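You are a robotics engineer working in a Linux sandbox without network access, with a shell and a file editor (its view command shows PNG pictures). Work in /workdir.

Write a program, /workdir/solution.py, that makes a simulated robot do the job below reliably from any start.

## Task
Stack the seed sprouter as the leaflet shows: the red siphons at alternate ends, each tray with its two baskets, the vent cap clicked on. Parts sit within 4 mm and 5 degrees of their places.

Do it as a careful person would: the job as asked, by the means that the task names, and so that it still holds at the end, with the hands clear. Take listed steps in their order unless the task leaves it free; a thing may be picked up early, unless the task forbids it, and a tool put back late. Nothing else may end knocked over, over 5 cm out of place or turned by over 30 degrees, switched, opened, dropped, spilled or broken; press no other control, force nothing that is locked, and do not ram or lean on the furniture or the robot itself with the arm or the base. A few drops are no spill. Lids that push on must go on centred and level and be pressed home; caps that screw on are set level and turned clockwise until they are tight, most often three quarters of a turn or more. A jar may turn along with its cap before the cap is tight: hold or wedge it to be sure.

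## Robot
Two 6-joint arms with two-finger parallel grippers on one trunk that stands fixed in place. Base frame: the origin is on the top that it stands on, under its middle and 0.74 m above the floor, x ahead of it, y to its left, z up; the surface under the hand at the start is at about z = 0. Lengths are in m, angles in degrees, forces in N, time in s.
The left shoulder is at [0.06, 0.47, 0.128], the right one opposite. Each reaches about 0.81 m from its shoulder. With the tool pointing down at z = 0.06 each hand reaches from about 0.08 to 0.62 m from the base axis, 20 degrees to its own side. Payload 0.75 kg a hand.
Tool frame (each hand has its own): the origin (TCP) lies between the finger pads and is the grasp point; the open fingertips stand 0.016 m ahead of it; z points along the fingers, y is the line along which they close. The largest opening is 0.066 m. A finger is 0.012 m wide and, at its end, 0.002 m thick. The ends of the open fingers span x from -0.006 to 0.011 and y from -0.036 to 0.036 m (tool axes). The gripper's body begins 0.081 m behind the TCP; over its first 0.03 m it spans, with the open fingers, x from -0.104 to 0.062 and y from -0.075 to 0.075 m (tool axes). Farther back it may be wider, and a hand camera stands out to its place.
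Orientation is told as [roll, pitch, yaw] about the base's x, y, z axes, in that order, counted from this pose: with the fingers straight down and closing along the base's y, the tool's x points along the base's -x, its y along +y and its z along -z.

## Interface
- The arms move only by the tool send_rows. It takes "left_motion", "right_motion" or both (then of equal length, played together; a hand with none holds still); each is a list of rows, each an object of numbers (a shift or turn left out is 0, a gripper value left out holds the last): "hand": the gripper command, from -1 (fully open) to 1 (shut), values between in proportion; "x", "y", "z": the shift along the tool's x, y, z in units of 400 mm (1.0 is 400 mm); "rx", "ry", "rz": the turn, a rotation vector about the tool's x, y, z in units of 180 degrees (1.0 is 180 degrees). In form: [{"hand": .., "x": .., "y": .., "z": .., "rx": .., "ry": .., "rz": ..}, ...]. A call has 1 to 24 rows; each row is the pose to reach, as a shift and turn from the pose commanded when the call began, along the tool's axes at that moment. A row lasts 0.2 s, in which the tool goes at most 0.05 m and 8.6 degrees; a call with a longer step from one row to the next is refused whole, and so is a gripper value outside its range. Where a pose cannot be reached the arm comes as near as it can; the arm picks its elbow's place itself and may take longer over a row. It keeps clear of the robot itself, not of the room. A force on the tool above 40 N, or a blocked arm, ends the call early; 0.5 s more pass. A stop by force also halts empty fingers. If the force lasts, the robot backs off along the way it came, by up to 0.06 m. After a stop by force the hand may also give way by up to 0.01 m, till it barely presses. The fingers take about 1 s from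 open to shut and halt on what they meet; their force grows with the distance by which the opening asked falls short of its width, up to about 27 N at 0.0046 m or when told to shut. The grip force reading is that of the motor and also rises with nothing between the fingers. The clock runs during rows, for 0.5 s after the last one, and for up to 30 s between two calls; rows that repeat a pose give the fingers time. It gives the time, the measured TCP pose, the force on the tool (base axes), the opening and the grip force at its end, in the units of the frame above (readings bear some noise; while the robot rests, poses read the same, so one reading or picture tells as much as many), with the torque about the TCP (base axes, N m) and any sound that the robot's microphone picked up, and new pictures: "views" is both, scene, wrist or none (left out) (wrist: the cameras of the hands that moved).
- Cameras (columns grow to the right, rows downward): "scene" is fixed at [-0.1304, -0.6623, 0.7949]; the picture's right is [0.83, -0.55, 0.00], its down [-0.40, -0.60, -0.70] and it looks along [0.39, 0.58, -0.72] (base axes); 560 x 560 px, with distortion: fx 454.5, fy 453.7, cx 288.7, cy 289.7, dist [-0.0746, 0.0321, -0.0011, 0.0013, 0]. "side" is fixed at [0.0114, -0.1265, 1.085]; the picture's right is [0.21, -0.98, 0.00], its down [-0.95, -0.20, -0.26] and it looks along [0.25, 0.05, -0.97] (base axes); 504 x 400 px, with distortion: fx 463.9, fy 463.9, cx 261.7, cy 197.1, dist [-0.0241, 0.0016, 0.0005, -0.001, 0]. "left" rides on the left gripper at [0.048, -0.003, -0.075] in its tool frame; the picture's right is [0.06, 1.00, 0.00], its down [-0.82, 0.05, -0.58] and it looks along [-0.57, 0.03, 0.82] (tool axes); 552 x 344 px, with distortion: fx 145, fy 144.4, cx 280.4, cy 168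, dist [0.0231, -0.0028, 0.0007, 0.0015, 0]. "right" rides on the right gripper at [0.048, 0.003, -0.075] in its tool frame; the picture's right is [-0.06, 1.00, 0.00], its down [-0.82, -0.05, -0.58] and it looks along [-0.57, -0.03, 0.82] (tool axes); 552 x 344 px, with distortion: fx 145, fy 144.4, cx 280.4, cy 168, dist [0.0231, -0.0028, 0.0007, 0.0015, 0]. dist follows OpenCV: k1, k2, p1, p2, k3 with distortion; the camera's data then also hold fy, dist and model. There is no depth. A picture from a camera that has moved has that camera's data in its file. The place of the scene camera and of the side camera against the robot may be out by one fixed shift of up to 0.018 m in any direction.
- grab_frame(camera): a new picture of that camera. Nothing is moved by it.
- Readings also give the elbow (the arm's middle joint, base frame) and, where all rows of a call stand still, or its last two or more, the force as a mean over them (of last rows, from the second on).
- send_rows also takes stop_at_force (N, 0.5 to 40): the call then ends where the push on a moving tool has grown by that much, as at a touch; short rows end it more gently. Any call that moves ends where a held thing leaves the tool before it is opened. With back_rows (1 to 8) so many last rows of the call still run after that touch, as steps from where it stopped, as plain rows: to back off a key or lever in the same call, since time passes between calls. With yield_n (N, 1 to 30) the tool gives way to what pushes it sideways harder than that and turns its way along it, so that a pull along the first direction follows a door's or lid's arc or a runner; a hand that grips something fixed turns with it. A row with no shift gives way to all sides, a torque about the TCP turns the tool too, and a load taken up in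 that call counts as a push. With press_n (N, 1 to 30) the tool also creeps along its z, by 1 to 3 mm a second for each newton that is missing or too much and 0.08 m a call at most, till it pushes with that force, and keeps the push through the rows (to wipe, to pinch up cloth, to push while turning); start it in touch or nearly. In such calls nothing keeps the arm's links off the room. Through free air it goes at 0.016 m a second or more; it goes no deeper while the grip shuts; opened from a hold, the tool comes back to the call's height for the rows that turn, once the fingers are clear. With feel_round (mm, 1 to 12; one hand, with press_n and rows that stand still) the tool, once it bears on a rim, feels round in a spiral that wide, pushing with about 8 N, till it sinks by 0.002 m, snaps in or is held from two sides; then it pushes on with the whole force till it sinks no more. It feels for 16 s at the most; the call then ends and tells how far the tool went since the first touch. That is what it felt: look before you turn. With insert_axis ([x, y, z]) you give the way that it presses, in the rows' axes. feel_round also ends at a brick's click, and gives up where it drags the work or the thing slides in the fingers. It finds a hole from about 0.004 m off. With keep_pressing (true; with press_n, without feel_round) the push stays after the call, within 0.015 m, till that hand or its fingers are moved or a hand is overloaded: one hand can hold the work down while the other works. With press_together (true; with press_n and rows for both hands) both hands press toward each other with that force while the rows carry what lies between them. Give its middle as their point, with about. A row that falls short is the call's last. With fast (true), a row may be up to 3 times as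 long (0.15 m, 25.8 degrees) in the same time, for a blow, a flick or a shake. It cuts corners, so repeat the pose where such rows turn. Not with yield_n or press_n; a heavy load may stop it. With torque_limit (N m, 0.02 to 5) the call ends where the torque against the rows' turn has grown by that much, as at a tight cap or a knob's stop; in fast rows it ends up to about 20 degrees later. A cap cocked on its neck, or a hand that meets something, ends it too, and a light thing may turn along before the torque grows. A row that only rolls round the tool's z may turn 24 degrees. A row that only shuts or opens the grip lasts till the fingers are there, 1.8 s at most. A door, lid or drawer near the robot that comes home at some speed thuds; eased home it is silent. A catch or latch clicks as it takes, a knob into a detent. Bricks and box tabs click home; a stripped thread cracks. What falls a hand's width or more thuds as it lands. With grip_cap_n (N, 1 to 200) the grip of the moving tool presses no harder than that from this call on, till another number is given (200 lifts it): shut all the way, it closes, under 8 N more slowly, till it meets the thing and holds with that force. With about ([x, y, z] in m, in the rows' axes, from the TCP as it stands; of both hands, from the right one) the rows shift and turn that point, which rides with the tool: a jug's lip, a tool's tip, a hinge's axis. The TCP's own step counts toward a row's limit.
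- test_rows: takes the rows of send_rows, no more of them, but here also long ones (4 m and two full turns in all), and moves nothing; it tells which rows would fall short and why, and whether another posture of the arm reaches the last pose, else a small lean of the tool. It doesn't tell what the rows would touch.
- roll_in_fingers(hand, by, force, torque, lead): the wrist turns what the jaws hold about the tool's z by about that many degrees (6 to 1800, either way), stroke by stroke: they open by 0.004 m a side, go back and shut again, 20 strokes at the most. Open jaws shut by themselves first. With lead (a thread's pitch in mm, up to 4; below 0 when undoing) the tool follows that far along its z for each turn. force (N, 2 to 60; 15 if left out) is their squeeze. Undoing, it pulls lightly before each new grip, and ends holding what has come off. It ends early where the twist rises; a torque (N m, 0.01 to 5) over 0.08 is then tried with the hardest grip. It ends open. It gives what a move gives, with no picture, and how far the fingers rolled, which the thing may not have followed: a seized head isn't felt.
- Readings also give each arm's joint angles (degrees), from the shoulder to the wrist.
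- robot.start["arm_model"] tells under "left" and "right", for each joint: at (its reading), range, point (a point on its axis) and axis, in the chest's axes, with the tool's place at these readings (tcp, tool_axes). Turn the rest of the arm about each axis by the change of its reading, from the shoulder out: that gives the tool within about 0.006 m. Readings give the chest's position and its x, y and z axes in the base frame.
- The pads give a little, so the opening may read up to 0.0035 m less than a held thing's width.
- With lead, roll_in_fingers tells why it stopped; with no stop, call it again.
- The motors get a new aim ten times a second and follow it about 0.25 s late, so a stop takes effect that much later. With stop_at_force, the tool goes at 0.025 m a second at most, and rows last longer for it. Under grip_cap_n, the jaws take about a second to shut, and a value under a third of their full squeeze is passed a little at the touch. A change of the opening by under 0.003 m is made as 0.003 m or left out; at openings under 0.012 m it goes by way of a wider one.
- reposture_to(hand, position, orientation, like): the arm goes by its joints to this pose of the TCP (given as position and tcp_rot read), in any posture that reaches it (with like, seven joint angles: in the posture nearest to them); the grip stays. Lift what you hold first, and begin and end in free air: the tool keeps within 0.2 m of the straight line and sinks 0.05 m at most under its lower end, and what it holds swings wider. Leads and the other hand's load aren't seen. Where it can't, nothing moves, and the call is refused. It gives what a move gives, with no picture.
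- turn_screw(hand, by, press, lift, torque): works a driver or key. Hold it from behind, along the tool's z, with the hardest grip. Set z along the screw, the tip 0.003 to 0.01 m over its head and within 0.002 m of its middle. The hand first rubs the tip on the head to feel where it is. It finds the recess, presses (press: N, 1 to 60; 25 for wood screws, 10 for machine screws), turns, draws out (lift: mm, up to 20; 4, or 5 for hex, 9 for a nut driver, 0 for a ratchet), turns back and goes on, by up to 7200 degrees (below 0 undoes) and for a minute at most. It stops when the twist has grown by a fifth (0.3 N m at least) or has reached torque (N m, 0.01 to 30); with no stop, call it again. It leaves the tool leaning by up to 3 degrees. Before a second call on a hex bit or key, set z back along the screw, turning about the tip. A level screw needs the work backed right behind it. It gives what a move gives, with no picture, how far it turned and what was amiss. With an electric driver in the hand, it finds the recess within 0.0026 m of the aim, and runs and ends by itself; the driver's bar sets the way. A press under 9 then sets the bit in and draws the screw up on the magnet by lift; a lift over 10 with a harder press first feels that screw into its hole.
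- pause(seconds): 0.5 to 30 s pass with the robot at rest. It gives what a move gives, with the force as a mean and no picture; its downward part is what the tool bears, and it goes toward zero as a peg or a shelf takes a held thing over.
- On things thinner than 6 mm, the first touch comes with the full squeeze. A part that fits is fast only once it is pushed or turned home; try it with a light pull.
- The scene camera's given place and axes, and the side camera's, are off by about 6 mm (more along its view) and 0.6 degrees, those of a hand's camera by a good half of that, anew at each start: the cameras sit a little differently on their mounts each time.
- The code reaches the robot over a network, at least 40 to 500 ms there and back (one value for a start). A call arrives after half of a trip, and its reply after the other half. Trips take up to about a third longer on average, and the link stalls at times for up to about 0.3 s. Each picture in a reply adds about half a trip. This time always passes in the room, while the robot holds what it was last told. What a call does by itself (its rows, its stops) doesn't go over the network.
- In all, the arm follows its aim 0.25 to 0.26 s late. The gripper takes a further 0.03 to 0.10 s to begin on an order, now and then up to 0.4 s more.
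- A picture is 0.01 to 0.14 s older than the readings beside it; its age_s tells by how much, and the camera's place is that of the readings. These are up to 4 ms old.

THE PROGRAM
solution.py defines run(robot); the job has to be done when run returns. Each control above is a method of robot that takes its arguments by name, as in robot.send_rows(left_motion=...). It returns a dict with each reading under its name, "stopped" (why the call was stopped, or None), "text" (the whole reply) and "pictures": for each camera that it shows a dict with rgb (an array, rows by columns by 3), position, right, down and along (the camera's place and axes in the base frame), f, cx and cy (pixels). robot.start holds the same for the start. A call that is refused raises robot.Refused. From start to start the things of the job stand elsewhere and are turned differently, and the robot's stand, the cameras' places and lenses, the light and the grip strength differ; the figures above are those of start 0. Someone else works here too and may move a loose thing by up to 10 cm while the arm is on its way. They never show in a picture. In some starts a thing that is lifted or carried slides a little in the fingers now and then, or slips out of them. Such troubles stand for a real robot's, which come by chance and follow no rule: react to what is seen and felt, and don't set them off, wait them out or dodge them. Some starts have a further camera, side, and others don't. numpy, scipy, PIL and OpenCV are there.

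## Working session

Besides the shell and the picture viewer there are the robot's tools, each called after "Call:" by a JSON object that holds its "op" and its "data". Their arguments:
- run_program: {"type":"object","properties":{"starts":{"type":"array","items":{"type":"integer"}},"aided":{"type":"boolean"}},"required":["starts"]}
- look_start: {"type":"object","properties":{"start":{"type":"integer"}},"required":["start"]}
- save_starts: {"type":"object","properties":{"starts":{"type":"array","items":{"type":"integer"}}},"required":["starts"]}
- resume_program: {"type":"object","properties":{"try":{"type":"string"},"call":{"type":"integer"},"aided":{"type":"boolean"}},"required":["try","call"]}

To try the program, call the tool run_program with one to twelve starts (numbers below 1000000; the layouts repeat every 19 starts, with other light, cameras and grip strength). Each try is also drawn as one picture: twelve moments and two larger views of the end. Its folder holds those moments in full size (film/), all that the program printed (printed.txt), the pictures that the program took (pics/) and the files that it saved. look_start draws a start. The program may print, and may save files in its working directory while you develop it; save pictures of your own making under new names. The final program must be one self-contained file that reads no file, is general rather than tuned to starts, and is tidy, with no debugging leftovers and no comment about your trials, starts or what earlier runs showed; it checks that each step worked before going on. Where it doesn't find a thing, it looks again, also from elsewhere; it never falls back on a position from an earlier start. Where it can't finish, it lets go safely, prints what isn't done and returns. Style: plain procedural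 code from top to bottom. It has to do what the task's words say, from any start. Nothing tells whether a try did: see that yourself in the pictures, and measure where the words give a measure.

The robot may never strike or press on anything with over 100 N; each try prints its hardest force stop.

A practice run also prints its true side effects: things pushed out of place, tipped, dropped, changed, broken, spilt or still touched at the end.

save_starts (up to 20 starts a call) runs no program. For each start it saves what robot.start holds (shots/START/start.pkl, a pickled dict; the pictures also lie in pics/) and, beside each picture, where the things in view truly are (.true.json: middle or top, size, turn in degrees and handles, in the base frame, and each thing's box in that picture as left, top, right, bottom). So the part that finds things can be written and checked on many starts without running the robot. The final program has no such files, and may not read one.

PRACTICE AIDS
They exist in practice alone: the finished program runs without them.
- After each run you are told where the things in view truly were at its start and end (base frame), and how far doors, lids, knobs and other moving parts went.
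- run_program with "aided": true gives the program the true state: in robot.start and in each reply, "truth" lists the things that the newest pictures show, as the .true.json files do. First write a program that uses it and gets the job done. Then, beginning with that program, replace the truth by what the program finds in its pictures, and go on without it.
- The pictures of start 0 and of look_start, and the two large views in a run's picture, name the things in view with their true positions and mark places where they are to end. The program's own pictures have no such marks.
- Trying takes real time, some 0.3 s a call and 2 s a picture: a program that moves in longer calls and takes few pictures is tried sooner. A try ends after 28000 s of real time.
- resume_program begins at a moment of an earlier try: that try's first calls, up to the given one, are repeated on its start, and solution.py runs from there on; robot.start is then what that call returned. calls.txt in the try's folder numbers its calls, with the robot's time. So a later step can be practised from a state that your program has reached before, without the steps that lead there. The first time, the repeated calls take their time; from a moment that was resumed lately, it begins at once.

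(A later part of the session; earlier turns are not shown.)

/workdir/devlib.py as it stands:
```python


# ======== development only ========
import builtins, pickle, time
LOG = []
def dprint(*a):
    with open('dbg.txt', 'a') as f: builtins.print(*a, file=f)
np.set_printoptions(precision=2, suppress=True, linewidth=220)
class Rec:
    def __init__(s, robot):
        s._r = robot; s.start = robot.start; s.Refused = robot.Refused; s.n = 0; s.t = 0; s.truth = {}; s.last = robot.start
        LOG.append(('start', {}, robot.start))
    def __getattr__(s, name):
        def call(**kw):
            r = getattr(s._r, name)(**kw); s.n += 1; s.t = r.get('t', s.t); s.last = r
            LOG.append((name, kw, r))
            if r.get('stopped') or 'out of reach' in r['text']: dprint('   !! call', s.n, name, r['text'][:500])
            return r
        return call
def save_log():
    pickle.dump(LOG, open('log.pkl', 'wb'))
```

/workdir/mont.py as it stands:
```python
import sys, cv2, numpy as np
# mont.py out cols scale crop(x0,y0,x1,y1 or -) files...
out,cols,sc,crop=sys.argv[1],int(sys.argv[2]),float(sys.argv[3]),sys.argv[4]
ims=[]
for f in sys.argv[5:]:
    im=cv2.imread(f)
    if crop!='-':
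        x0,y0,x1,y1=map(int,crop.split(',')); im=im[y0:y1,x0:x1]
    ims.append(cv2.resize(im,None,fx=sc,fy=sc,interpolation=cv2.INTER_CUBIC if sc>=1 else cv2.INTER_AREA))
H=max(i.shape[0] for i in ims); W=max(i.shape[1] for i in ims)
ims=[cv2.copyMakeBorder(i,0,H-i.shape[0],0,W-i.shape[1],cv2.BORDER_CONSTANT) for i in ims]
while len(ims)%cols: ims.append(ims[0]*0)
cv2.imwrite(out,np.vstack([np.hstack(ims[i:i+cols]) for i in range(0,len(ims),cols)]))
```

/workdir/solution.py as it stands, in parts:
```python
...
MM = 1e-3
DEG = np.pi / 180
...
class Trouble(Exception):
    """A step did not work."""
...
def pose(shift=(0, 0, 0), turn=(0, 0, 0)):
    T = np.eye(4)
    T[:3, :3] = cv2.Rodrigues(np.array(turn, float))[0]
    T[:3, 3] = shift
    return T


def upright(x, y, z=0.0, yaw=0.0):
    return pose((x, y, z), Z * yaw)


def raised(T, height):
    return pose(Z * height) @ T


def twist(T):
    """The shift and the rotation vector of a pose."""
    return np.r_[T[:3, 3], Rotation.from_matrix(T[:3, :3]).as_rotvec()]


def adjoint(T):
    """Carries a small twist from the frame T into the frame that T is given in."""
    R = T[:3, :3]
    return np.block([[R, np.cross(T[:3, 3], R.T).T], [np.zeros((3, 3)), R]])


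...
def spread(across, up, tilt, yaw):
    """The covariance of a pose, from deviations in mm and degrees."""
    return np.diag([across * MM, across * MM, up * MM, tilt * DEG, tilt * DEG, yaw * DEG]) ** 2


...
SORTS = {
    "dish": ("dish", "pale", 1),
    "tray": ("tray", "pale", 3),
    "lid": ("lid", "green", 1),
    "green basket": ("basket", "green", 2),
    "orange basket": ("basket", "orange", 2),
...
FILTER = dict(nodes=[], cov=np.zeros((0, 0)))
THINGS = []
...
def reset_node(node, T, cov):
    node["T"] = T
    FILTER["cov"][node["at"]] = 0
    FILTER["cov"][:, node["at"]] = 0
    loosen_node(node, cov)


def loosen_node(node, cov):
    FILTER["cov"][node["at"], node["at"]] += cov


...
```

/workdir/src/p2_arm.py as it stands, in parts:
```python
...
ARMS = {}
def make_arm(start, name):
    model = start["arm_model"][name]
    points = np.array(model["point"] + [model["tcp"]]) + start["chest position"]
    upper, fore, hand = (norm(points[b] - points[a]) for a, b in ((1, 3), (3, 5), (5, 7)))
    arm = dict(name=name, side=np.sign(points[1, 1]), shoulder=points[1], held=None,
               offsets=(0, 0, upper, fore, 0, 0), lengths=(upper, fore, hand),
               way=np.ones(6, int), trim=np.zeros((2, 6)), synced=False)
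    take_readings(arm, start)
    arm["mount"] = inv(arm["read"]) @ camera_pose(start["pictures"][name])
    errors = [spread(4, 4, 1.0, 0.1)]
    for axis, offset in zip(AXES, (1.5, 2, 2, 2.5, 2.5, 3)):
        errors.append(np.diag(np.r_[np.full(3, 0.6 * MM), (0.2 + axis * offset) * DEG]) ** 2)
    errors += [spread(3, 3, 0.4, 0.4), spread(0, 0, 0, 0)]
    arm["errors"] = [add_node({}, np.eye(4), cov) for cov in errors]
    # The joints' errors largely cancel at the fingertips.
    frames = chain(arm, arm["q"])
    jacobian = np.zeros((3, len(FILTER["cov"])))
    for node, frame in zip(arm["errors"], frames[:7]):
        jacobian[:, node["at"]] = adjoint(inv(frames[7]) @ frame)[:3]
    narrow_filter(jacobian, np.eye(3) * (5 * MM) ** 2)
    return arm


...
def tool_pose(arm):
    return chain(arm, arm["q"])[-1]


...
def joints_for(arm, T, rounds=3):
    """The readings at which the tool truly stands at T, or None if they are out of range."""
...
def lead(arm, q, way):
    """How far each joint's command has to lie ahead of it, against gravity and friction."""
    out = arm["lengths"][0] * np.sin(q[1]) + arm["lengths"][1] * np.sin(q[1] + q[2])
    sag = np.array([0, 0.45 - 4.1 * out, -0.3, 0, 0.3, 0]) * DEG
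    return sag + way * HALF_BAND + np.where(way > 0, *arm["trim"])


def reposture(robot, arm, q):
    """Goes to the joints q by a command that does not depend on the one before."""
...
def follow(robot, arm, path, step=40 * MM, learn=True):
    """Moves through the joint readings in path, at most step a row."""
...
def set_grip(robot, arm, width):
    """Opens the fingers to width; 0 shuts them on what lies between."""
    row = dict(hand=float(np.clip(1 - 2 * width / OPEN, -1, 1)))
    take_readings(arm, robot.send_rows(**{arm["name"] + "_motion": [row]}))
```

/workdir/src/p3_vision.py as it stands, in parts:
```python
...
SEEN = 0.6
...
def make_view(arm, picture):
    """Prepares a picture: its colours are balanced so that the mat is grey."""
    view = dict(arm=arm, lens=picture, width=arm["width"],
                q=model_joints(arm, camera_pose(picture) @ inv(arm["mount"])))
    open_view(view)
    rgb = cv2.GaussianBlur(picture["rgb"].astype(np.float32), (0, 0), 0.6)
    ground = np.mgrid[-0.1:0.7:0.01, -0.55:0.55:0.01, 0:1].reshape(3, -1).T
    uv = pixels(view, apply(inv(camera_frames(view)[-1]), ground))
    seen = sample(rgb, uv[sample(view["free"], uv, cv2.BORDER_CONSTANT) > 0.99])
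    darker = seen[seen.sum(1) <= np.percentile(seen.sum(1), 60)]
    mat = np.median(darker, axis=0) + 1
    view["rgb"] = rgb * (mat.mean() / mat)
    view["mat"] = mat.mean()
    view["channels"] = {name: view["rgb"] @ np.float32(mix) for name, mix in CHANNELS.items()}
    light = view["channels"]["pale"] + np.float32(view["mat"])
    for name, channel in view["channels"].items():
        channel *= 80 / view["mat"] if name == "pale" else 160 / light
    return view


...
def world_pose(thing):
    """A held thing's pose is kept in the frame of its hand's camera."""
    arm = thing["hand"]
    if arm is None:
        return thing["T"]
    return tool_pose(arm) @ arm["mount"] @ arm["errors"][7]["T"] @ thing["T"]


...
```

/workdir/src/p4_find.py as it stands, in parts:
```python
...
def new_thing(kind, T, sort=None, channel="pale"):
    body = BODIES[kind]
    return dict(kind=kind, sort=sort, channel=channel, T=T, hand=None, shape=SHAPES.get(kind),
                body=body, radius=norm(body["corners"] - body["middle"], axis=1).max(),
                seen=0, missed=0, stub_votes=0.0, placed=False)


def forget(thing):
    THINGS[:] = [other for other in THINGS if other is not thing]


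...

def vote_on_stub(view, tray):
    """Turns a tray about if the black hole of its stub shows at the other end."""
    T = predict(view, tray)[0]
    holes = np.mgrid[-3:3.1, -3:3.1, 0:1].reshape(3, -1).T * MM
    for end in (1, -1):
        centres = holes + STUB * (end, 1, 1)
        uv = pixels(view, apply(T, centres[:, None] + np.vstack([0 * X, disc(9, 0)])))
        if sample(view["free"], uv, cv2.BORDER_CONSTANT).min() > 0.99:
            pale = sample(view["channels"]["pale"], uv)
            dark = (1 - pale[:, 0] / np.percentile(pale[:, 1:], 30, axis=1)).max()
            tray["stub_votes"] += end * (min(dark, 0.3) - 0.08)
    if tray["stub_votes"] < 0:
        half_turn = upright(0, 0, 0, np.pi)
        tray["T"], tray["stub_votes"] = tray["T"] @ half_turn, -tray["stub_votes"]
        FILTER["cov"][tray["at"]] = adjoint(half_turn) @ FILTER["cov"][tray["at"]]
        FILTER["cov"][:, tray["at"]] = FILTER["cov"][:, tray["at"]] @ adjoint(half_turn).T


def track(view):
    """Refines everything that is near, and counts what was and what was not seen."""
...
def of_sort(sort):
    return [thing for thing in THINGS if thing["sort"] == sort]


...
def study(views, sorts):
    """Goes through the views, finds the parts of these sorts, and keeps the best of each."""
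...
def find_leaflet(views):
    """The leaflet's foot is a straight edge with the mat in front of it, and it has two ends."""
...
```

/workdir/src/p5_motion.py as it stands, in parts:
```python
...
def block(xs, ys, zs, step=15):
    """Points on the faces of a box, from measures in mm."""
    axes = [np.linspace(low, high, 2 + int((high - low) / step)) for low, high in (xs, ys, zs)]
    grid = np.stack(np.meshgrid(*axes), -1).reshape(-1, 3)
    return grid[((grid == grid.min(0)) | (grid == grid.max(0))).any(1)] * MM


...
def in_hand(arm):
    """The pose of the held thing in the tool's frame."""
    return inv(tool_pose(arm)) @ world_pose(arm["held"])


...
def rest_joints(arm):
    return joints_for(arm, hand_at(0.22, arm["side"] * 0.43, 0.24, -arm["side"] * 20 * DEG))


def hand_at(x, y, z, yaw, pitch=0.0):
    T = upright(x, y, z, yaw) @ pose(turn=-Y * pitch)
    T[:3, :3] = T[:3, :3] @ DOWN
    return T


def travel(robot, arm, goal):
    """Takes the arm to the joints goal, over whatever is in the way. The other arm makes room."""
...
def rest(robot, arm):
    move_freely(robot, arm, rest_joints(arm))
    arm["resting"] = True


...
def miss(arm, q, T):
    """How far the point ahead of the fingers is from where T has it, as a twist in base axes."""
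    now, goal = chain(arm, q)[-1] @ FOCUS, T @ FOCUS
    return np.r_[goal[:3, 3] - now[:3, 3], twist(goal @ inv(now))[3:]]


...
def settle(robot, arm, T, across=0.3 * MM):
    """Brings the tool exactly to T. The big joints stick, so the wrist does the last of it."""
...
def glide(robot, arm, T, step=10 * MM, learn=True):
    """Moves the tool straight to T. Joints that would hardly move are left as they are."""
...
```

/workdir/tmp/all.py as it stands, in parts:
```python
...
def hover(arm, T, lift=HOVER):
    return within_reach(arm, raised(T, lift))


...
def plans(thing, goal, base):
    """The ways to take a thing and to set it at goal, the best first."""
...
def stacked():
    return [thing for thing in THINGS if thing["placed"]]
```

View /workdir/tmp/a.png

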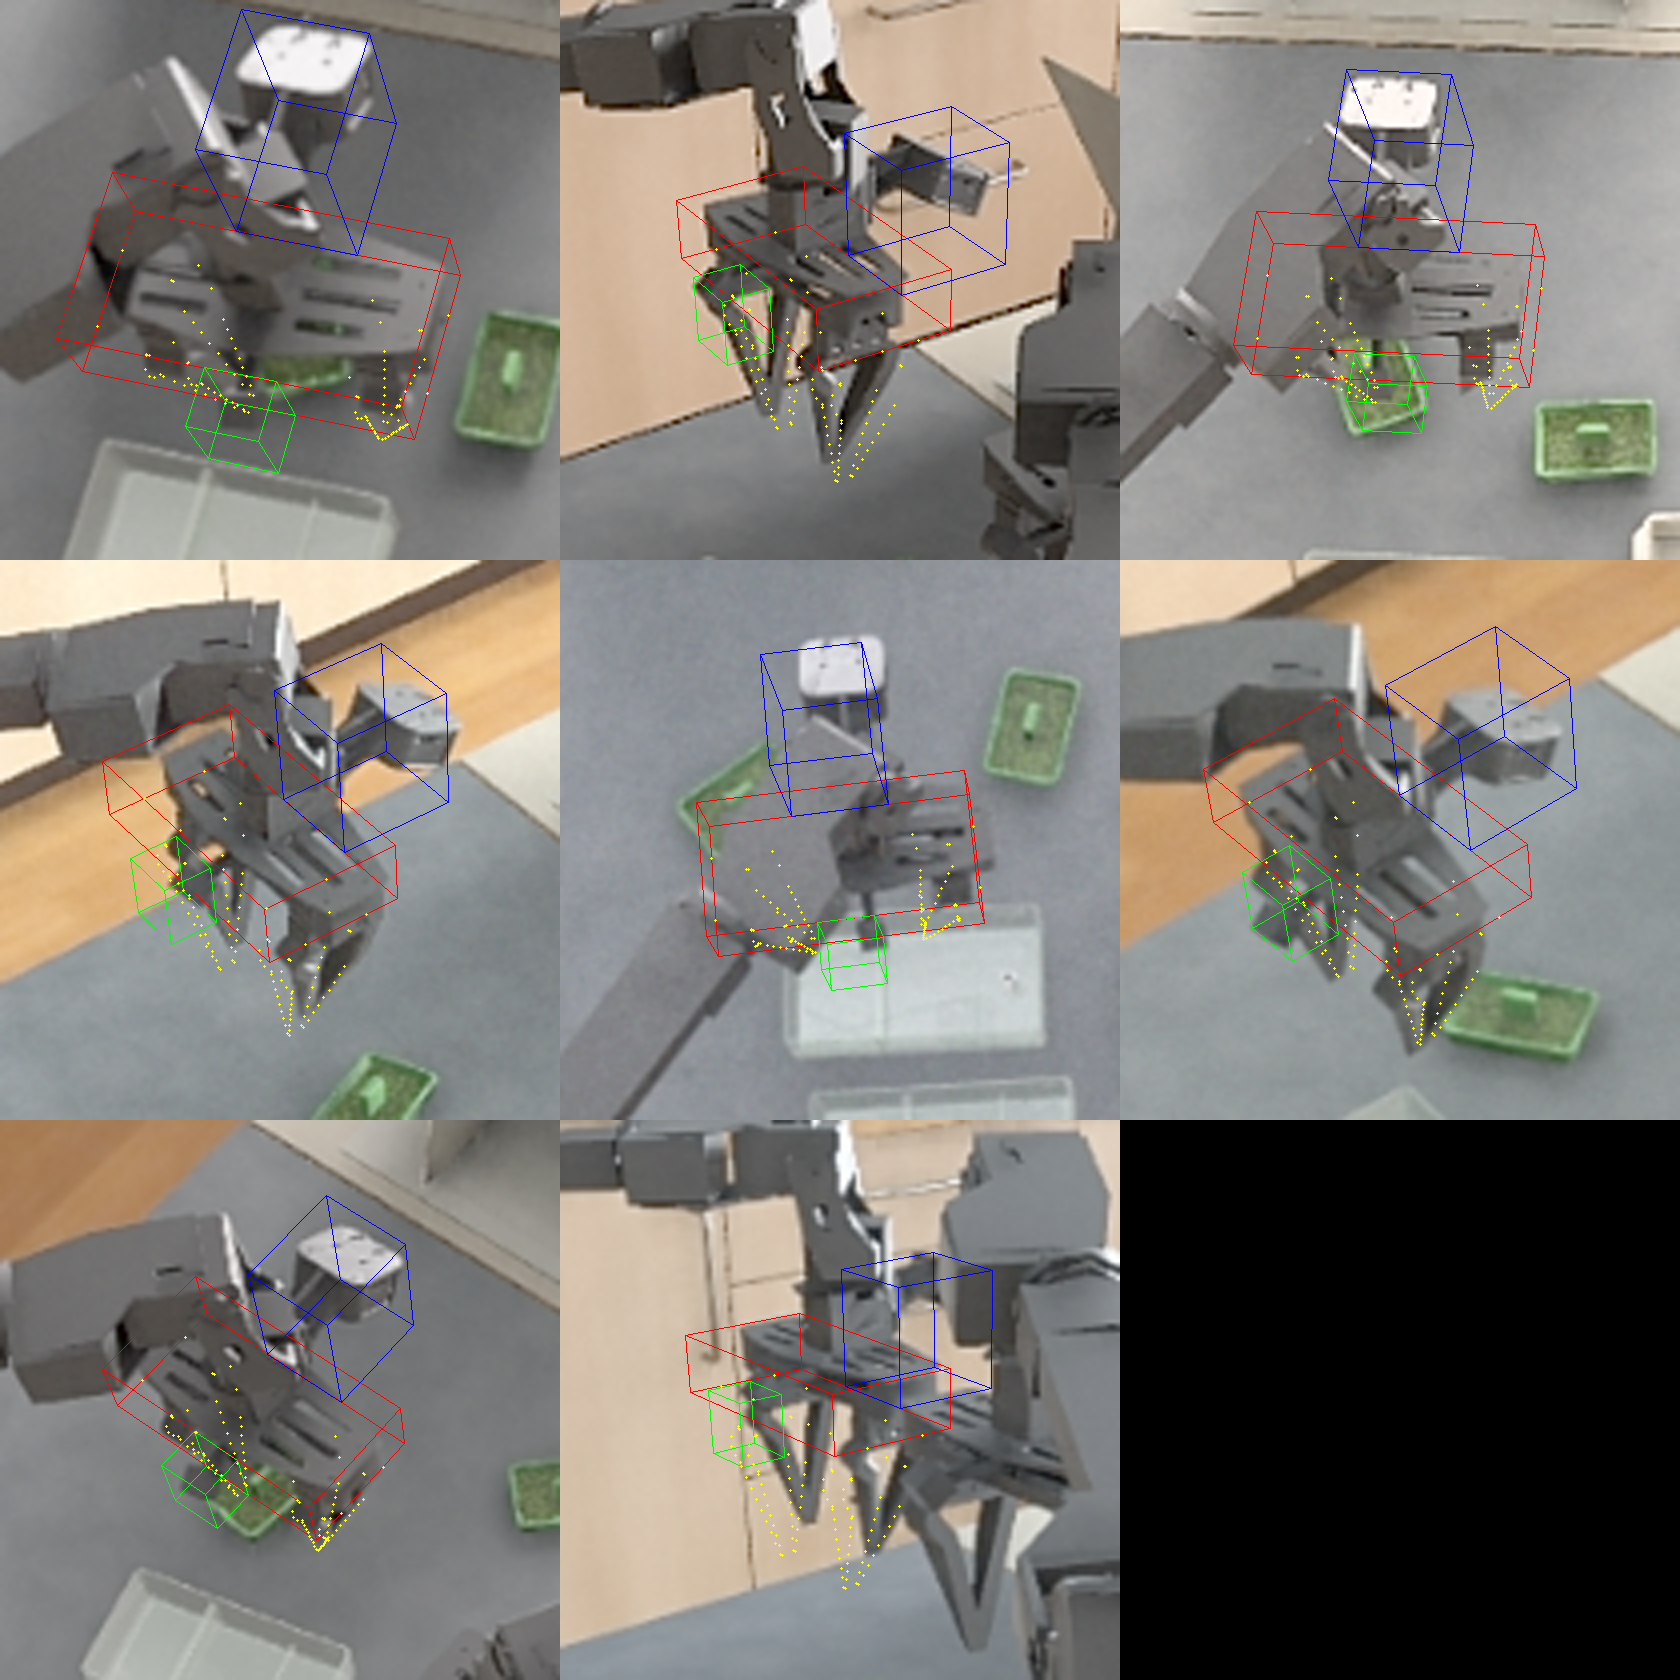

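```bash
cd /workdir && export OMP_NUM_THREADS=1 && python - <<'E'
p='src/p5_motion.py'; s=open(p).read()
a=s.index('HAND = '); b=s.index('FOCUS = ')
s=s[:a]+'''HAND = np.vstack([block((-32, 32), (-73, 73), (-113, -81)), block((34, 62), (-15, 15), (-110, -66)),
                  block((-108, -40), (-26, 26), (-155, -98)),
                  block((-40, 40), (-35, 35), (-230, -115), 30)])
'''+s[b:]
open(p,'w').write(s)
p='src/p2_arm.py'; s=open(p).read()
s=s.replace('''trim=np.zeros((2, 6)), synced=False)''','''trim=np.zeros((2, 6)), synced=False, resting=False)''')
s=s.replace('''0.45 - 4.1 * out, -0.3, 0, 0.3, 0]''','''0.45 - 4.1 * out, -0.3, 0, 0, 0]''')
open(p,'w').write(s)
p='src/p3_vision.py'; s=open(p).read()
s=s.replace('''    darker = seen[seen.sum(1) <= np.percentile(seen.sum(1), 60)]
    mat = np.median(darker, axis=0) + 1
''','''    if arm["held"] is None and len(seen) > 100:
        arm["mat"] = np.median(seen[seen.sum(1) <= np.percentile(seen.sum(1), 60)], axis=0) + 1
    mat = arm["mat"]
''')
open(p,'w').write(s)
p='src/p4_find.py'; s=open(p).read()
s=s.replace('''        half_turn = upright(0, 0, 0, np.pi)
        tray["T"], tray["stub_votes"] = tray["T"] @ half_turn, -tray["stub_votes"]
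        FILTER["cov"][tray["at"]] = adjoint(half_turn) @ FILTER["cov"][tray["at"]]
        FILTER["cov"][:, tray["at"]] = FILTER["cov"][:, tray["at"]] @ adjoint(half_turn).T
''','''        tray["stub_votes"] *= -1
        turn_about(tray)
''')
s=s.replace('''def vote_on_stub(''','''def turn_about(thing):
    half_turn = upright(0, 0, 0, np.pi)
    thing["T"] = thing["T"] @ half_turn
    FILTER["cov"][thing["at"]] = adjoint(half_turn) @ FILTER["cov"][thing["at"]]
    FILTER["cov"][:, thing["at"]] = FILTER["cov"][:, thing["at"]] @ adjoint(half_turn).T


def vote_on_stub(''')
open(p,'w').write(s)
E
cat > src/p7_task.py <<'E'
# ---------------------------------------------------------------- looking around

# Places of the left hand from which the table is surveyed: x, y, z, yaw and pitch.
SURVEY = [(0.33, 0.30, 0.21, 0, 25), (0.33, 0.10, 0.21, 15, 25), (0.34, 0.10, 0.20, 0, -5),
          (0.30, 0.12, 0.17, -40, 5), (0.27, 0.16, 0.17, -90, 5), (0.14, 0.17, 0.21, -130, 0),
          (0.17, 0.20, 0.23, -60, -10), (0.15, 0.20, 0.23, 0, 0), (0.26, 0.20, 0.19, 70, 0)]


def take_view(robot, arm):
    return make_view(arm, robot.grab_frame(camera=arm["name"])["pictures"][arm["name"]])


def survey(robot):
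    """Maps the table from both hands, which also calibrates the arms."""
    views = []
    for arm in ARMS.values():
        reposture(robot, arm, rest_joints(arm))
    for arm in ARMS.values():
        for x, y, z, yaw, pitch in SURVEY:
            T = hand_at(x, arm["side"] * y, z, arm["side"] * yaw * DEG, pitch * DEG)
            follow(robot, arm, [joints_for(arm, T)])
            views.append(take_view(robot, arm))
        follow(robot, arm, [rest_joints(arm)])
        arm["resting"] = True
    study(views, [sort for sort in SORTS if SORTS[sort][2] != "pale"])
    find_leaflet(views)
    FILTER["cov"] *= 2
    study(views, list(SORTS))
    THINGS.extend([new_thing("foot", np.eye(4)), new_thing("pole", np.eye(4))])
    THINGS.extend(new_thing("turret", upright(*arm["shoulder"][:2])) for arm in ARMS.values())


def look(robot, arm):
    view = take_view(robot, arm)
    if arm["held"]:
        loosen_node(arm["held"], spread(0.5, 0.7, 1, 0.7))
    track(view)
    return view


def in_sight(thing):
    return bool(thing["fit"]) and thing["fit"]["support"] > SEEN


def loosen_stack(across, yaw):
    """The stack may have slid on the mat as a whole."""
    motion = np.zeros((len(FILTER["cov"]), 6))
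    for thing in stacked():
        motion[thing["at"]] = adjoint(inv(thing["T"]) @ stacked()[0]["T"])
    FILTER["cov"] += motion @ spread(across, 0, 0, yaw) @ motion.T


# ---------------------------------------------------------------- taking and setting down

# How far a thing is over its seat when it first meets the part that takes it.
MOUTH = {"tray": 6 * MM, "lid": 6 * MM, "basket": 39 * MM, "siphon": 17 * MM, "cap": 19 * MM}


def reach(arm, T):
    q = joints_for(arm, T)
    if q is None:
        raise Trouble(f"the {arm['name']} arm does not reach")
    return q


def pick(robot, plan):
    arm, thing, grip = plan["arm"], plan["thing"], plan["grip"]
    set_grip(robot, arm, plan["opening"])
    travel(robot, arm, reach(arm, hover(arm, thing["T"] @ grip)))
    loosen_node(thing, spread(1, 0, 0, 1))
    look(robot, arm)
    if not in_sight(thing):
        raise Trouble(f"the {thing['sort']} is not where it was")
    glide(robot, arm, raised(thing["T"] @ grip, 22 * MM))
    look(robot, arm)
    settle(robot, arm, raised(thing["T"] @ grip, 22 * MM), 1.5 * MM)
    glide(robot, arm, thing["T"] @ grip)
    settle(robot, arm, thing["T"] @ grip, 0.6 * MM)
    set_grip(robot, arm, 0)
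    if not -4 * MM < arm["width"] - plan["thickness"] < 2 * MM:
        raise Trouble(f"the fingers did not close on the {thing['sort']}")
    in_tool = inv(tool_pose(arm)) @ thing["T"]
    in_tool = pose(-Y * (in_tool @ grip)[1, 3]) @ in_tool
    reset_node(thing, inv(arm["mount"] @ arm["errors"][7]["T"]) @ in_tool, spread(1, 0.7, 1, 1.2))
    thing["hand"], arm["held"] = arm, thing
    look(robot, arm)
    glide(robot, arm, hover(arm, tool_pose(arm)), 15 * MM)
    look(robot, arm)


def place(robot, plan, base, offset):
    arm, thing = plan["arm"], plan["thing"]
    mouth = MOUTH[thing["kind"]]

    def target(lift):
        return raised(base["T"] @ offset @ upright(0, 0, 0, plan["turn"]) @ inv(in_hand(arm)), lift)

    aside = pose(-X * 30 * MM * (thing["kind"] in ("tray", "lid")))
    travel(robot, arm, reach(arm, hover(arm, target(0) @ aside)))
    loosen_stack(0.7, 0.4)
    look(robot, arm)
    glide(robot, arm, target(mouth + 5 * MM))
    look(robot, arm)
    settle(robot, arm, target(mouth + 5 * MM))
    if mouth > 10 * MM:
        glide(robot, arm, target(mouth - 8 * MM), 4 * MM, learn=False)
    glide(robot, arm, target(-3 * MM), 5 * MM, learn=False)
    look(robot, arm)
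    let_go(robot, plan)
    thing.update(placed=True, inside=base if thing["kind"] in ("basket", "siphon") else None)
    glide(robot, arm, hover(arm, tool_pose(arm)), 15 * MM)
    loosen_stack(1, 0.6)
    look(robot, arm)


def let_go(robot, plan):
    arm, thing = plan["arm"], plan["thing"]
    reset_node(thing, world_pose(thing), spread(1.2, 1.5, 1.2, 1.2))
    thing["hand"], arm["held"] = None, None
    set_grip(robot, arm, plan["thickness"] + 12 * MM)


def put(robot, sort, base, offset):
    loose = [thing for thing in of_sort(sort) if not thing["placed"]]
    found = sum((plans(thing, base["T"] @ offset, base) for thing in loose), [])
    if not found:
        raise Trouble(f"no way to the {sort}")
    plan = min(found, key=lambda plan: plan["cost"])
    pick(robot, plan)
    place(robot, plan, base, offset)
    return plan["thing"]


def run(robot):
    for name in ("left", "right"):
        ARMS[name] = make_arm(robot.start, name)
    survey(robot)
    base = of_sort("dish")[0]
    base["placed"] = True
    if base["T"][1, 0] > 0:
        turn_about(base)
    for level, colour in enumerate(("green", "orange", "purple")):
        tray = put(robot, "tray", base, upright(0, 0, (41 if level else 47) * MM, np.pi * (level > 0)))
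        for thing in list(THINGS):
            if thing.get("inside") is base:
                forget(thing)
        for x in (-56.5, 7):
            put(robot, colour + " basket", tray, upright(x * MM, 0, 7 * MM))
        put(robot, "siphon", tray, upright(65 * MM, 0, 7 * MM))
        base = tray
    lid = put(robot, "lid", base, upright(0, 0, 41 * MM))
    put(robot, "vent cap", lid, upright(0, 0, 10 * MM))
    for arm in ARMS.values():
        rest(robot, arm)
E
cat > dev1.py <<'E'

import traceback
ROB=[None]
NAMES={'sprouter dish':'dish','sprouter tray':'tray','sprouter lid':'lid','green seed basket':'green basket','orange seed basket':'orange basket','purple seed basket':'purple basket','siphon cap':'siphon','vent cap':'vent cap','sprouter leaflet':'leaflet'}
def f6(t): return '[%5.1f %5.1f %5.1f |%5.1f %5.1f %5.1f]'%tuple(np.r_[t[:3]*1e3,t[3:]/DEG])
def wrapf(name,after=None,before=None):
    f=globals()[name]
    def w(*a,**k):
        if before: before(*a,**k)
        r=f(*a,**k)
        if after: after(r,*a,**k)
        return r
    globals()[name]=w
CUR={}
def rel():
    th=CUR.get('thing')
    if th is None or 'goal' not in CUR: return ''
    base,off,turn=CUR['goal']
    B=base['T'] if base else np.eye(4)
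    return 'rel'+f6(twist(inv(B@off)@world_pose(th)@upright(0,0,0,-turn)))
def sup(t): return '-' if not t or not t.get('fit') else '%.2f/%.2f'%(t['fit']['support'],t['fit']['share'])
def tr(th):
    T=world_pose(th); c=[t for t in ROB[0].last.get('truth',[]) if NAMES.get(t['name'])==th['sort']]
    if not c: return ''
    t=min(c,key=lambda t:norm(np.array(t['centre'])-T[:3,3]-Z*0.015)); return 'TRUE %s yaw %s tilt %s z %s'%(t['centre'][:2],t['yaw'],t['tilt'],t['foot_top_z'])
def a_look(r,robot,arm):
    th=CUR.get('thing')
    if th is None: return
    dprint('   look',robot.n,'thing',sup(th),'base',sup(CUR['goal'][0]) if 'goal' in CUR else '',rel(),('grip'+f6(twist(in_hand(arm)@CUR['plan']['grip']))) if arm['held'] else '',tr(th))
wrapf('look',a_look)
def b_pick(robot,plan):
    CUR.clear(); CUR.update(thing=plan['thing'],plan=plan); dprint('PICK',plan['thing']['sort'],plan['thing']['T'][:3,3].round(3).tolist(),plan['arm']['name'],plan['note'],'call',robot.n,'t',robot.t)
wrapf('pick',None,b_pick)
def b_place(robot,plan,base,offset,*a): CUR['goal']=(base,offset,plan['turn']); dprint('  PLACE call',robot.n)
wrapf('place',None,b_place)
def b_settle(robot,arm,T,*a): CUR['n']=robot.n; CUR['m']=miss(arm,arm['q'],T)
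wrapf('settle',lambda r,robot,arm,T,*a:dprint('   settle',robot.n-CUR['n'],f6(CUR['m']),'->',f6(miss(arm,arm['q'],T))),b_settle)
wrapf('glide',lambda r,robot,arm,T,*a,**k:dprint('   glide',robot.n,f6(miss(arm,arm['q'],T)),'F',robot.last.get(arm['name']+'_force')))
wrapf('set_grip',lambda r,robot,arm,w:dprint('   grip %.1f -> %.1f'%(w*1e3,arm['width']*1e3)))
wrapf('survey',lambda r,robot:dprint('SURVEY',[(t['sort'] or t['kind'],t['seen'],t['missed']) for t in THINGS]))
_run=run
def run(robot):
    robot=ROB[0]=Rec(robot)
    try: _run(robot)
    except Exception: dprint(traceback.format_exc())
    dprint('END t',robot.t,'calls',robot.n,'cpu',time.process_time())
    save_log()
E
cat > build.sh <<'E'
#!/bin/bash
cd /workdir; cat src/p*.py devlib.py "$@" > solution.py; python -m pyflakes solution.py 2>/dev/null; python -c "import ast;ast.parse(open('solution.py').read())"
E
chmod +x build.sh; ./build.sh dev1.py
```

```text
(no output)
```

Call:
{"op": "run_program", "data": {"starts": [2,17], "aided": true}}

```text
start 2: the program ran to its end; ended at 529 s after 359 calls; force stops 0; side effects: wj basket21 is still touched; picture: runs/010_start2/film.png
truly, at the start (base frame, m): sprouter dish middle [0.316, -0.013, 0.026], turned -88.0 degrees; sprouter tray middle [0.226, 0.231, 0.023], turned -95.0 degrees; siphon cap middle [0.226, 0.022, 0.015], turned 97.0 degrees; green seed basket middle [0.511, 0.349, 0.015], turned 31.0 degrees; green seed basket middle [0.539, 0.137, 0.015], turned -109.0 degrees; sprouter tray middle [0.264, -0.261, 0.023], turned -92.0 degrees; siphon cap middle [0.175, 0.101, 0.015], turned 140.0 degrees; orange seed basket middle [0.468, 0.027, 0.015], turned -174.0 degrees; orange seed basket middle [0.467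, -0.076, 0.015], turned -83.0 degrees; sprouter tray middle [0.353, 0.239, 0.023], turned -95.0 degrees; siphon cap middle [0.114, 0.082, 0.015], turned 154.0 degrees; purple seed basket middle [0.481, -0.244, 0.015], turned -9.0 degrees; purple seed basket middle [0.468, -0.409, 0.015], turned -64.0 degrees; sprouter lid middle [0.38, -0.221, 0.014], turned -87.0 degrees; vent cap middle [0.192, -0.057, 0.011], turned -179.0 degrees; sprouter leaflet middle [0.644, -0.189, 0.133], turned -89.0 degrees
truly, at the end (base frame, m): sprouter dish middle [0.316, -0.013, 0.026], turned -88.0 degrees; sprouter tray middle [0.317, -0.014, 0.07], turned -88.0 degrees; siphon cap middle [0.226, 0.022, 0.015], turned 97.0 degrees; green seed basket middle [0.314, 0.042, 0.071], turned 92.0 degrees; green seed basket middle [0.318, -0.022, 0.071], turned -88.0 degrees; sprouter tray middle [0.317, -0.014, 0.111], turned 92.0 degrees; siphon cap middle [0.316, 0.049, 0.112], turned 24.0 degrees; orange seed basket middle [0.318, -0.008, 0.112], turned -88.0 degrees; orange seed basket middle [0.319, -0.07, 0.112], turned 92.0 degrees; sprouter tray middle [0.318, -0.015, 0.152], turned -88.0 degrees; siphon cap middle [0.319, -0.077, 0.071], turned -120.0 degrees; purple seed basket middle [0.481, -0.244, 0.015], turned -9.0 degrees; purple seed basket middle [0.467, -0.409, 0.015], turned -64.0 degrees; sprouter lid middle [0.38, -0.221, 0.014], turned -87.0 degrees; vent cap middle [0.192, -0.057, 0.011], turned -179.0 degrees; sprouter leaflet middle [0.644, -0.189, 0.133], turned -89.0 degrees

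start 17: the program ran to its end; ended at 513 s after 338 calls; force stops 0; side effects: wj basket20 is still touched; picture: runs/010_start17/film.png
truly, at the start (base frame, m): sprouter dish middle [0.282, 0.023, 0.026], turned -85.0 degrees; sprouter tray middle [0.139, 0.251, 0.023], turned -31.0 degrees; siphon cap middle [0.118, 0.095, 0.015], turned -129.0 degrees; green seed basket middle [0.55, 0.312, 0.015], turned 59.0 degrees; green seed basket middle [0.533, 0.153, 0.015], turned -105.0 degrees; sprouter tray middle [0.13, -0.206, 0.023], turned -147.0 degrees; siphon cap middle [0.092, -0.084, 0.015], turned 131.0 degrees; orange seed basket middle [0.424, 0.117, 0.015], turned 10.0 degrees; orange seed basket middle [0.425, -0.012, 0.015], turned -23.0 degrees; sprouter tray middle [0.33, 0.291, 0.023], turned -88.0 degrees; siphon cap middle [0.162, 0.099, 0.015], turned -104.0 degrees; purple seed basket middle [0.451, -0.148, 0.015], turned 8.0 degrees; purple seed basket middle [0.415, -0.378, 0.015], turned 151.0 degrees; sprouter lid middle [0.306, -0.204, 0.014], turned -100.0 degrees; vent cap middle [0.098, -0.032, 0.011], turned 145.0 degrees; sprouter leaflet middle [0.604, -0.24, 0.133], turned -90.0 degrees
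truly, at the end (base frame, m): sprouter dish middle [0.282, 0.023, 0.026], turned -85.0 degrees; sprouter tray middle [0.283, 0.023, 0.152], turned -85.0 degrees; siphon cap middle [0.289, -0.041, 0.071], turned -33.0 degrees; green seed basket middle [0.277, 0.078, 0.071], turned 95.0 degrees; green seed basket middle [0.284, 0.014, 0.071], turned -84.0 degrees; sprouter tray middle [0.283, 0.022, 0.111], turned 95.0 degrees; siphon cap middle [0.092, -0.084, 0.015], turned 131.0 degrees; orange seed basket middle [0.288, -0.035, 0.112], turned 95.0 degrees; orange seed basket middle [0.284, 0.03, 0.112], turned 95.0 degrees; sprouter tray middle [0.283, 0.023, 0.07], turned -85.0 degrees; siphon cap middle [0.278, 0.086, 0.112], turned 39.0 degrees; purple seed basket middle [0.451, -0.146, 0.015], turned 8.0 degrees; purple seed basket middle [0.415, -0.378, 0.015], turned 151.0 degrees; sprouter lid middle [0.306, -0.204, 0.014], turned -100.0 degrees; vent cap middle [0.098, -0.032, 0.011], turned 145.0 degrees; sprouter leaflet middle [0.604, -0.24, 0.133], turned -90.0 degrees
```

```bash
cd /workdir && head -75 runs/010_start2/dbg.txt | cut -c1-230; echo ...; tail -22 runs/010_start2/dbg.txt | cut -c1-330; echo; tail -16 runs/010_start17/dbg.txt | cut -c1-330
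```

```text
SURVEY [('orange basket', 13, 0), ('green basket', 5, 0), ('orange basket', 12, 0), ('green basket', 9, 0), ('lid', 13, 0), ('siphon', 13, 0), ('siphon', 6, 0), ('siphon', 8, 0), ('purple basket', 3, 0), ('purple basket', 6, 0), (
PICK tray [0.223, 0.231, 0.0] left (-90, 0, np.float64(0.0), 0) call 40 t 55.3
   grip 28.0 -> 27.9
   look 44 thing 1.00/0.67 base    TRUE [0.226, 0.231] yaw -95.0 tilt 0 z [0.0, 0.046]
   glide 45 [  1.3  -0.0  -0.8 | -0.0  -0.2   0.1] F [0.3, -1.1, 4.4]
   look 46 thing 0.99/0.61 base    TRUE [0.226, 0.231] yaw -95.0 tilt 0 z [0.0, 0.046]
   settle 0 [  1.4   0.0  -0.9 | -0.0  -0.2   0.1] -> [  1.4   0.0  -0.9 | -0.0  -0.2   0.1]
   glide 47 [ -1.3   0.8  -0.7 | -0.3  -0.1  -0.1] F [1.7, -0.9, 4.1]
   settle 7 [ -1.3   0.8  -0.7 | -0.3  -0.1  -0.1] -> [ -0.4  -0.1  -2.7 |  0.2  -0.3   0.0]
   grip 0.0 -> 5.1
   look 56 thing 0.93/0.57 base   grip[ -1.6  -0.8   2.6 |  0.5   0.1   0.4] TRUE [0.227, 0.231] yaw -95.0 tilt 0 z [0.0, 0.046]
   glide 57 [ -0.2  -1.0   0.7 | -0.0   0.3  -0.3] F [-1.5, -0.4, -7.7]
   look 58 thing 0.98/0.51 base   grip[ -1.6  -1.0   2.7 |  0.4   0.1   0.3] TRUE [0.227, 0.232] yaw -94.0 tilt 0 z [0.059, 0.106]
  PLACE call 58
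   look 60 thing 0.91/0.18 base 1.00/0.43 rel[ -0.2 -29.5  67.6 |  0.6  -1.0   0.2] grip[ -1.7  -1.1   2.5 |  0.3   0.3   0.3] TRUE [0.287, -0.014] yaw -88.0 tilt 1 z [0.115, 0.165]
   glide 61 [ -4.7   1.2  -2.0 |  0.1   0.2  -0.6] F [-9.1, 13.1, -3.6]
   look 62 thing 0.81/0.16 base 1.00/0.33 rel[  1.3   5.4  13.8 | -0.1  -0.4   0.7] grip[ -1.5  -1.4   2.2 |  0.1   0.1   0.2] TRUE [0.322, -0.015] yaw -88.0 tilt 1 z [0.061, 0.109]
   settle 7 [ -5.2   1.1  -2.7 |  0.4  -0.1  -0.7] -> [  0.0   0.7  -1.1 |  0.6   0.2  -0.0]
   glide 70 [ -0.7   1.6  -4.7 |  0.7   0.6  -0.0] F [2.4, -5.8, 6.5]
   look 71 thing 0.82/0.15 base 1.00/0.35 rel[  1.6   0.8   2.3 |  0.6  -1.2   0.2] grip[ -1.6  -1.7   2.2 | -0.4   0.2   0.1] TRUE [0.317, -0.016] yaw -88.0 tilt 1 z [0.048, 0.099]
   grip 17.5 -> 17.0
   glide 73 [  1.0  -3.0   2.1 | -0.5   0.0  -0.4] F [-1.2, 2.9, -6.1]
   look 74 thing 1.00/0.24 base 1.00/0.35 rel[  3.7   0.9   1.7 | -0.0  -1.5   0.2]  TRUE [0.317, -0.016] yaw -88.0 tilt 2 z [0.047, 0.098]
PICK green basket [0.506, 0.352, 0.0] left (90, 0, 0, np.float64(3.8)) call 74 t 109.0
   grip 26.0 -> 26.2
   look 79 thing 1.00/0.79 base    TRUE [0.511, 0.349] yaw 31.0 tilt 0 z [0.0, 0.03]
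   glide 80 [ -1.7   0.5  -0.3 |  0.1  -0.2   0.5] F [2.9, -1.2, 3.7]
   look 81 thing 1.00/0.67 base    TRUE [0.511, 0.349] yaw 31.0 tilt 0 z [0.0, 0.03]
   settle 2 [ -1.9   0.3   0.6 |  0.2  -0.3   0.5] -> [  0.0  -0.1   0.5 | -0.1   0.3  -0.1]
   glide 84 [  1.1   0.0  -1.9 | -0.0   0.0   0.0] F [3.4, -2.1, 3.9]
   settle 2 [  1.1   0.0  -1.9 | -0.0   0.0   0.0] -> [  0.5  -0.1   1.7 | -0.0   0.0   0.0]
   grip 0.0 -> 6.8
   look 88 thing 1.00/0.55 base   grip[ -1.5  -0.9  -2.6 |  0.2  -0.3  -0.0] TRUE [0.511, 0.349] yaw 31.0 tilt 0 z [0.0, 0.03]
   glide 89 [ -2.7   0.4  -5.8 |  0.1   0.3  -0.3] F [-2.0, -0.2, -6.2]
   look 90 thing 1.00/0.55 base   grip[ -1.5  -0.8  -2.6 |  0.6  -0.4   0.0] TRUE [0.514, 0.349] yaw 31.0 tilt 0 z [0.066, 0.096]
  PLACE call 90
   look 94 thing 1.00/0.55 base 1.00/0.07 rel[  3.1   2.0  59.5 | -0.0   0.2   0.1] grip[ -1.7  -0.9  -2.7 |  0.9  -0.4   0.2] TRUE [0.318, 0.038] yaw 92.0 tilt 3 z [0.112, 0.145]
   glide 95 [ -0.9  -0.6   1.8 | -0.4  -0.1   0.1] F [4.3, -4.9, 3.0]
   look 96 thing 1.00/0.55 base 1.00/0.12 rel[  0.8   0.8  42.3 | -0.4   0.3  -0.1] grip[ -1.6  -0.8  -2.7 |  0.8  -0.7   0.3] TRUE [0.316, 0.039] yaw 92.0 tilt 2 z [0.095, 0.128]
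   settle 7 [ -0.8  -0.4   1.8 | -0.3  -0.4   0.1] -> [ -0.2  -0.4  -0.1 |  0.0   0.5   0.0]
   glide 104 [  1.3  -1.6  -0.5 |  0.1   0.4   0.1] F [1.9, -3.6, 3.9]
   glide 105 [  1.1  -1.2  -6.0 |  0.3   0.4   0.0] F [-1.3, 3.1, 8.0]
   look 106 thing - base 0.70/0.16 rel[ -1.1  -1.2   3.0 |  0.3  -0.3  -0.1] grip[ -1.6  -0.8  -2.7 |  0.8  -0.7   0.3] TRUE [0.314, 0.04] yaw 92.0 tilt 2 z [0.056, 0.088]
   grip 18.0 -> 18.0
   glide 108 [  1.0  -1.0  -1.8 |  0.1  -0.0  -0.2] F [-1.8, 2.3, -6.1]
   look 109 thing 1.00/0.74 base 1.00/0.19 rel[ -0.1  -1.4   2.2 |  0.5  -0.3  -0.4]  TRUE [0.314, 0.04] yaw 92.0 tilt 2 z [0.056, 0.088]
PICK green basket [0.535, 0.139, -0.0] left (90, 8, np.float64(0.2), np.float64(0.0)) call 109 t 169.3
   grip 26.0 -> 25.8
   look 113 thing 0.91/0.84 base    TRUE [0.539, 0.137] yaw -109.0 tilt 0 z [0.0, 0.03]
   glide 114 [  0.4   0.5  -1.4 |  0.1   0.7  -0.2] F [17.5, -11.0, 0.9]
   look 115 thing 0.88/0.73 base    TRUE [0.539, 0.137] yaw -109.0 tilt 0 z [0.0, 0.03]
   settle 0 [  0.4   0.4  -1.3 |  0.1   0.6  -0.2] -> [  0.4   0.4  -1.3 |  0.1   0.6  -0.2]
   glide 116 [ -1.0   1.3  -9.5 |  0.2   1.0   0.3] F [3.6, -3.0, 3.8]
   settle 1 [ -1.0   1.3  -9.5 |  0.2   1.0   0.3] -> [  0.4  -0.2   0.5 | -0.1  -0.3  -0.1]
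   grip 0.0 -> 6.8
   look 119 thing 0.89/0.61 base   grip[ -0.3  -1.0  -1.0 | -0.0   1.0   0.1] TRUE [0.539, 0.136] yaw -110.0 tilt 0 z [0.0, 0.03]
   glide 120 [ -1.7   0.5  -5.4 |  0.4   0.7  -0.0] F [-4.4, 3.1, -6.4]
   look 121 thing 0.70/0.60 base   grip[ -0.8  -1.1  -0.9 |  0.0   1.2   0.2] TRUE [0.54, 0.136] yaw -110.0 tilt 1 z [0.065, 0.096]
  PLACE call 121
   look 123 thing 0.79/0.42 base 1.00/0.33 rel[  2.5   0.6  58.5 |  0.5   0.6  -0.5] grip[ -0.7  -1.9  -0.1 | -0.5   0.4   0.6] TRUE [0.318, -0.023] yaw -88.0 tilt 2 z [0.114, 0.147]
   glide 124 [  2.1   1.6   0.5 | -0.4   0.5   0.2] F [9.4, -19.5, 3.8]
   look 125 thing 0.89/0.43 base 0.99/0.24 rel[  2.7  -1.6  42.9 |  1.3   1.2   0.0] grip[ -0.4  -2.4   0.5 | -1.3  -0.5   0.5] TRUE [0.315, -0.024] yaw -88.0 tilt 2 z [0.099, 0.132]
   settle 7 [  1.7   1.6   0.9 | -1.2   1.3  -0.1] -> [ -0.1   0.6  -0.9 |  0.4   0.1   0.2]
   glide 133 [ -1.1  -0.3  -3.9 |  0.3   0.3  -0.1] F [7.7, -14.8, 2.9]
   glide 134 [ -0.9   1.0  -6.4 |  0.5   0.2   0.0] F [1.3, -3.1, 4.1]
   look 135 thing - base 0.83/0.11 rel[  1.2   0.9   3.4 |  0.1  -0.6  -0.1] grip[ -0.5  -2.4   0.6 | -1.3  -0.5   0.5] TRUE [0.317, -0.023] yaw -88.0 tilt 4 z [0.059, 0.092]
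   grip 18.0 -> 17.7
   glide 137 [  1.3  -1.9  -0.6 | -0.3  -0.1   0.0] F [-8.2, 15.1, -5.7]
   look 138 thing 0.96/0.84 base 1.00/0.37 rel[  0.7   0.3   1.8 | -0.4  -0.7   0.2]  TRUE [0.317, -0.023] yaw -88.0 tilt 2 z [0.058, 0.09]
PICK siphon [0.111, 0.082, -0.0] right (0, 0, np.float64(0.2), np.float64(1.5)) call 138 t 209.5
   grip 34.0 -> 34.0
   look 144 thing 1.00/1.00 base    TRUE [0.114, 0.082] yaw 154.0 tilt 0 z [0.0, 0.029]
   glide 145 [  4.7   4.1   8.3 |  1.3  -0.5  -0.6] F [0.2, -2.4, 3.6]
   look 146 thing 1.00/1.00 base    TRUE [0.114, 0.082] yaw 154.0 tilt 0 z [0.0, 0.029]
   settle 4 [  4.4   4.1   8.9 |  1.3  -0.4  -0.6] -> [ -0.2  -0.2   1.5 |  0.2  -0.4  -0.0]
...
   look 352 thing 0.95/0.68 base    TRUE [0.468, -0.409] yaw -64.0 tilt 0 z [0.0, 0.03]
   settle 4 [ -1.8   3.3   0.3 | -0.0   0.1  -0.0] -> [ -0.7  -0.4   0.6 |  0.8   0.3  -0.1]
   glide 357 [ -0.9   0.4   0.4 | -0.2   0.4   0.3] F [1.9, 1.3, 4.5]
   settle 1 [ -0.9   0.4   0.4 | -0.2   0.4   0.3] -> [  0.1   0.0   1.7 | -0.5   0.0   0.2]
   grip 0.0 -> 20.7
Traceback (most recent call last):
  File "solution.py", line 1340, in run
    try: _run(robot)
         ~~~~^^^^^^^
  File "solution.py", line 1269, in run
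    put(robot, colour + " basket", tray, upright(x * MM, 0, 7 * MM))
    ~~~^^^^^^^^^^^^^^^^^^^^^^^^^^^^^^^^^^^^^^^^^^^^^^^^^^^^^^^^^^^^^
  File "solution.py", line 1250, in put
    pick(robot, plan)
    ~~~~^^^^^^^^^^^^^
  File "solution.py", line 1306, in w
    r=f(*a,**k)
  File "solution.py", line 1202, in pick
    raise Trouble(f"the fingers did not close on the {thing['sort']}")
<run_path>.Trouble: the fingers did not close on the purple basket

END t 529.1 calls 359 cpu 51.520507521

  File "solution.py", line 1340, in run
    try: _run(robot)
         ~~~~^^^^^^^
  File "solution.py", line 1269, in run
    put(robot, colour + " basket", tray, upright(x * MM, 0, 7 * MM))
    ~~~^^^^^^^^^^^^^^^^^^^^^^^^^^^^^^^^^^^^^^^^^^^^^^^^^^^^^^^^^^^^^
  File "solution.py", line 1250, in put
    pick(robot, plan)
    ~~~~^^^^^^^^^^^^^
  File "solution.py", line 1306, in w
    r=f(*a,**k)
  File "solution.py", line 1202, in pick
    raise Trouble(f"the fingers did not close on the {thing['sort']}")
<run_path>.Trouble: the fingers did not close on the purple basket

END t 512.6 calls 338 cpu 57.050568031
```

```bash
cd /workdir && ls runs/010_start2/pics | head -60 | tr '\n' ' '; python mont.py tmp/a.png 3 1.3 - runs/010_start2/pics/0{44,46,56,58,60,62,71,74,94}_left.png
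```

```text
000_left.json 000_left.png 000_right.json 000_right.png 000_scene.json 000_scene.png 000_side.json 000_side.png 005_left.json 005_left.png 007_left.json 007_left.png 009_left.json 009_left.png 012_left.json 012_left.png 014_left.json 014_left.png 016_left.json 016_left.png 019_left.json 019_left.png 021_left.json 021_left.png 024_left.json 024_left.png 028_right.json 028_right.png 030_right.json 030_right.png 032_right.json 032_right.png 035_right.json 035_right.png 037_right.json 037_right.png 039_right.json 039_right.png 042_right.json 042_right.png 044_right.json 044_right.png 047_right.json 047_right.png 054_left.json 054_left.png 057_left.json 057_left.png 068_left.json 068_left.png 071_left.json 071_left.png 073_left.json 073_left.png 076_left.json 076_left.png 086_left.json 086_left.png 090_left.json 090_left.png [ WARN:0@0.015] global loadsave.cpp:275 findDecoder imread_('runs/010_start2/pics/044_left.png'): can't open/read file: check file path/integrity
Traceback (most recent call last):
  File "/workdir/mont.py", line 9, in <module>
    ims.append(cv2.resize(im,None,fx=sc,fy=sc,interpolation=cv2.INTER_CUBIC if sc>=1 else cv2.INTER_AREA))
               ~~~~~~~~~~^^^^^^^^^^^^^^^^^^^^^^^^^^^^^^^^^^^^^^^^^^^^^^^^^^^^^^^^^^^^^^^^^^^^^^^^^^^^^^^^
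cv2.error: OpenCV(4.12.0) /io/opencv/modules/imgproc/src/resize.cpp:4208: error: (-215:Assertion failed) !ssize.empty() in function 'resize'
```

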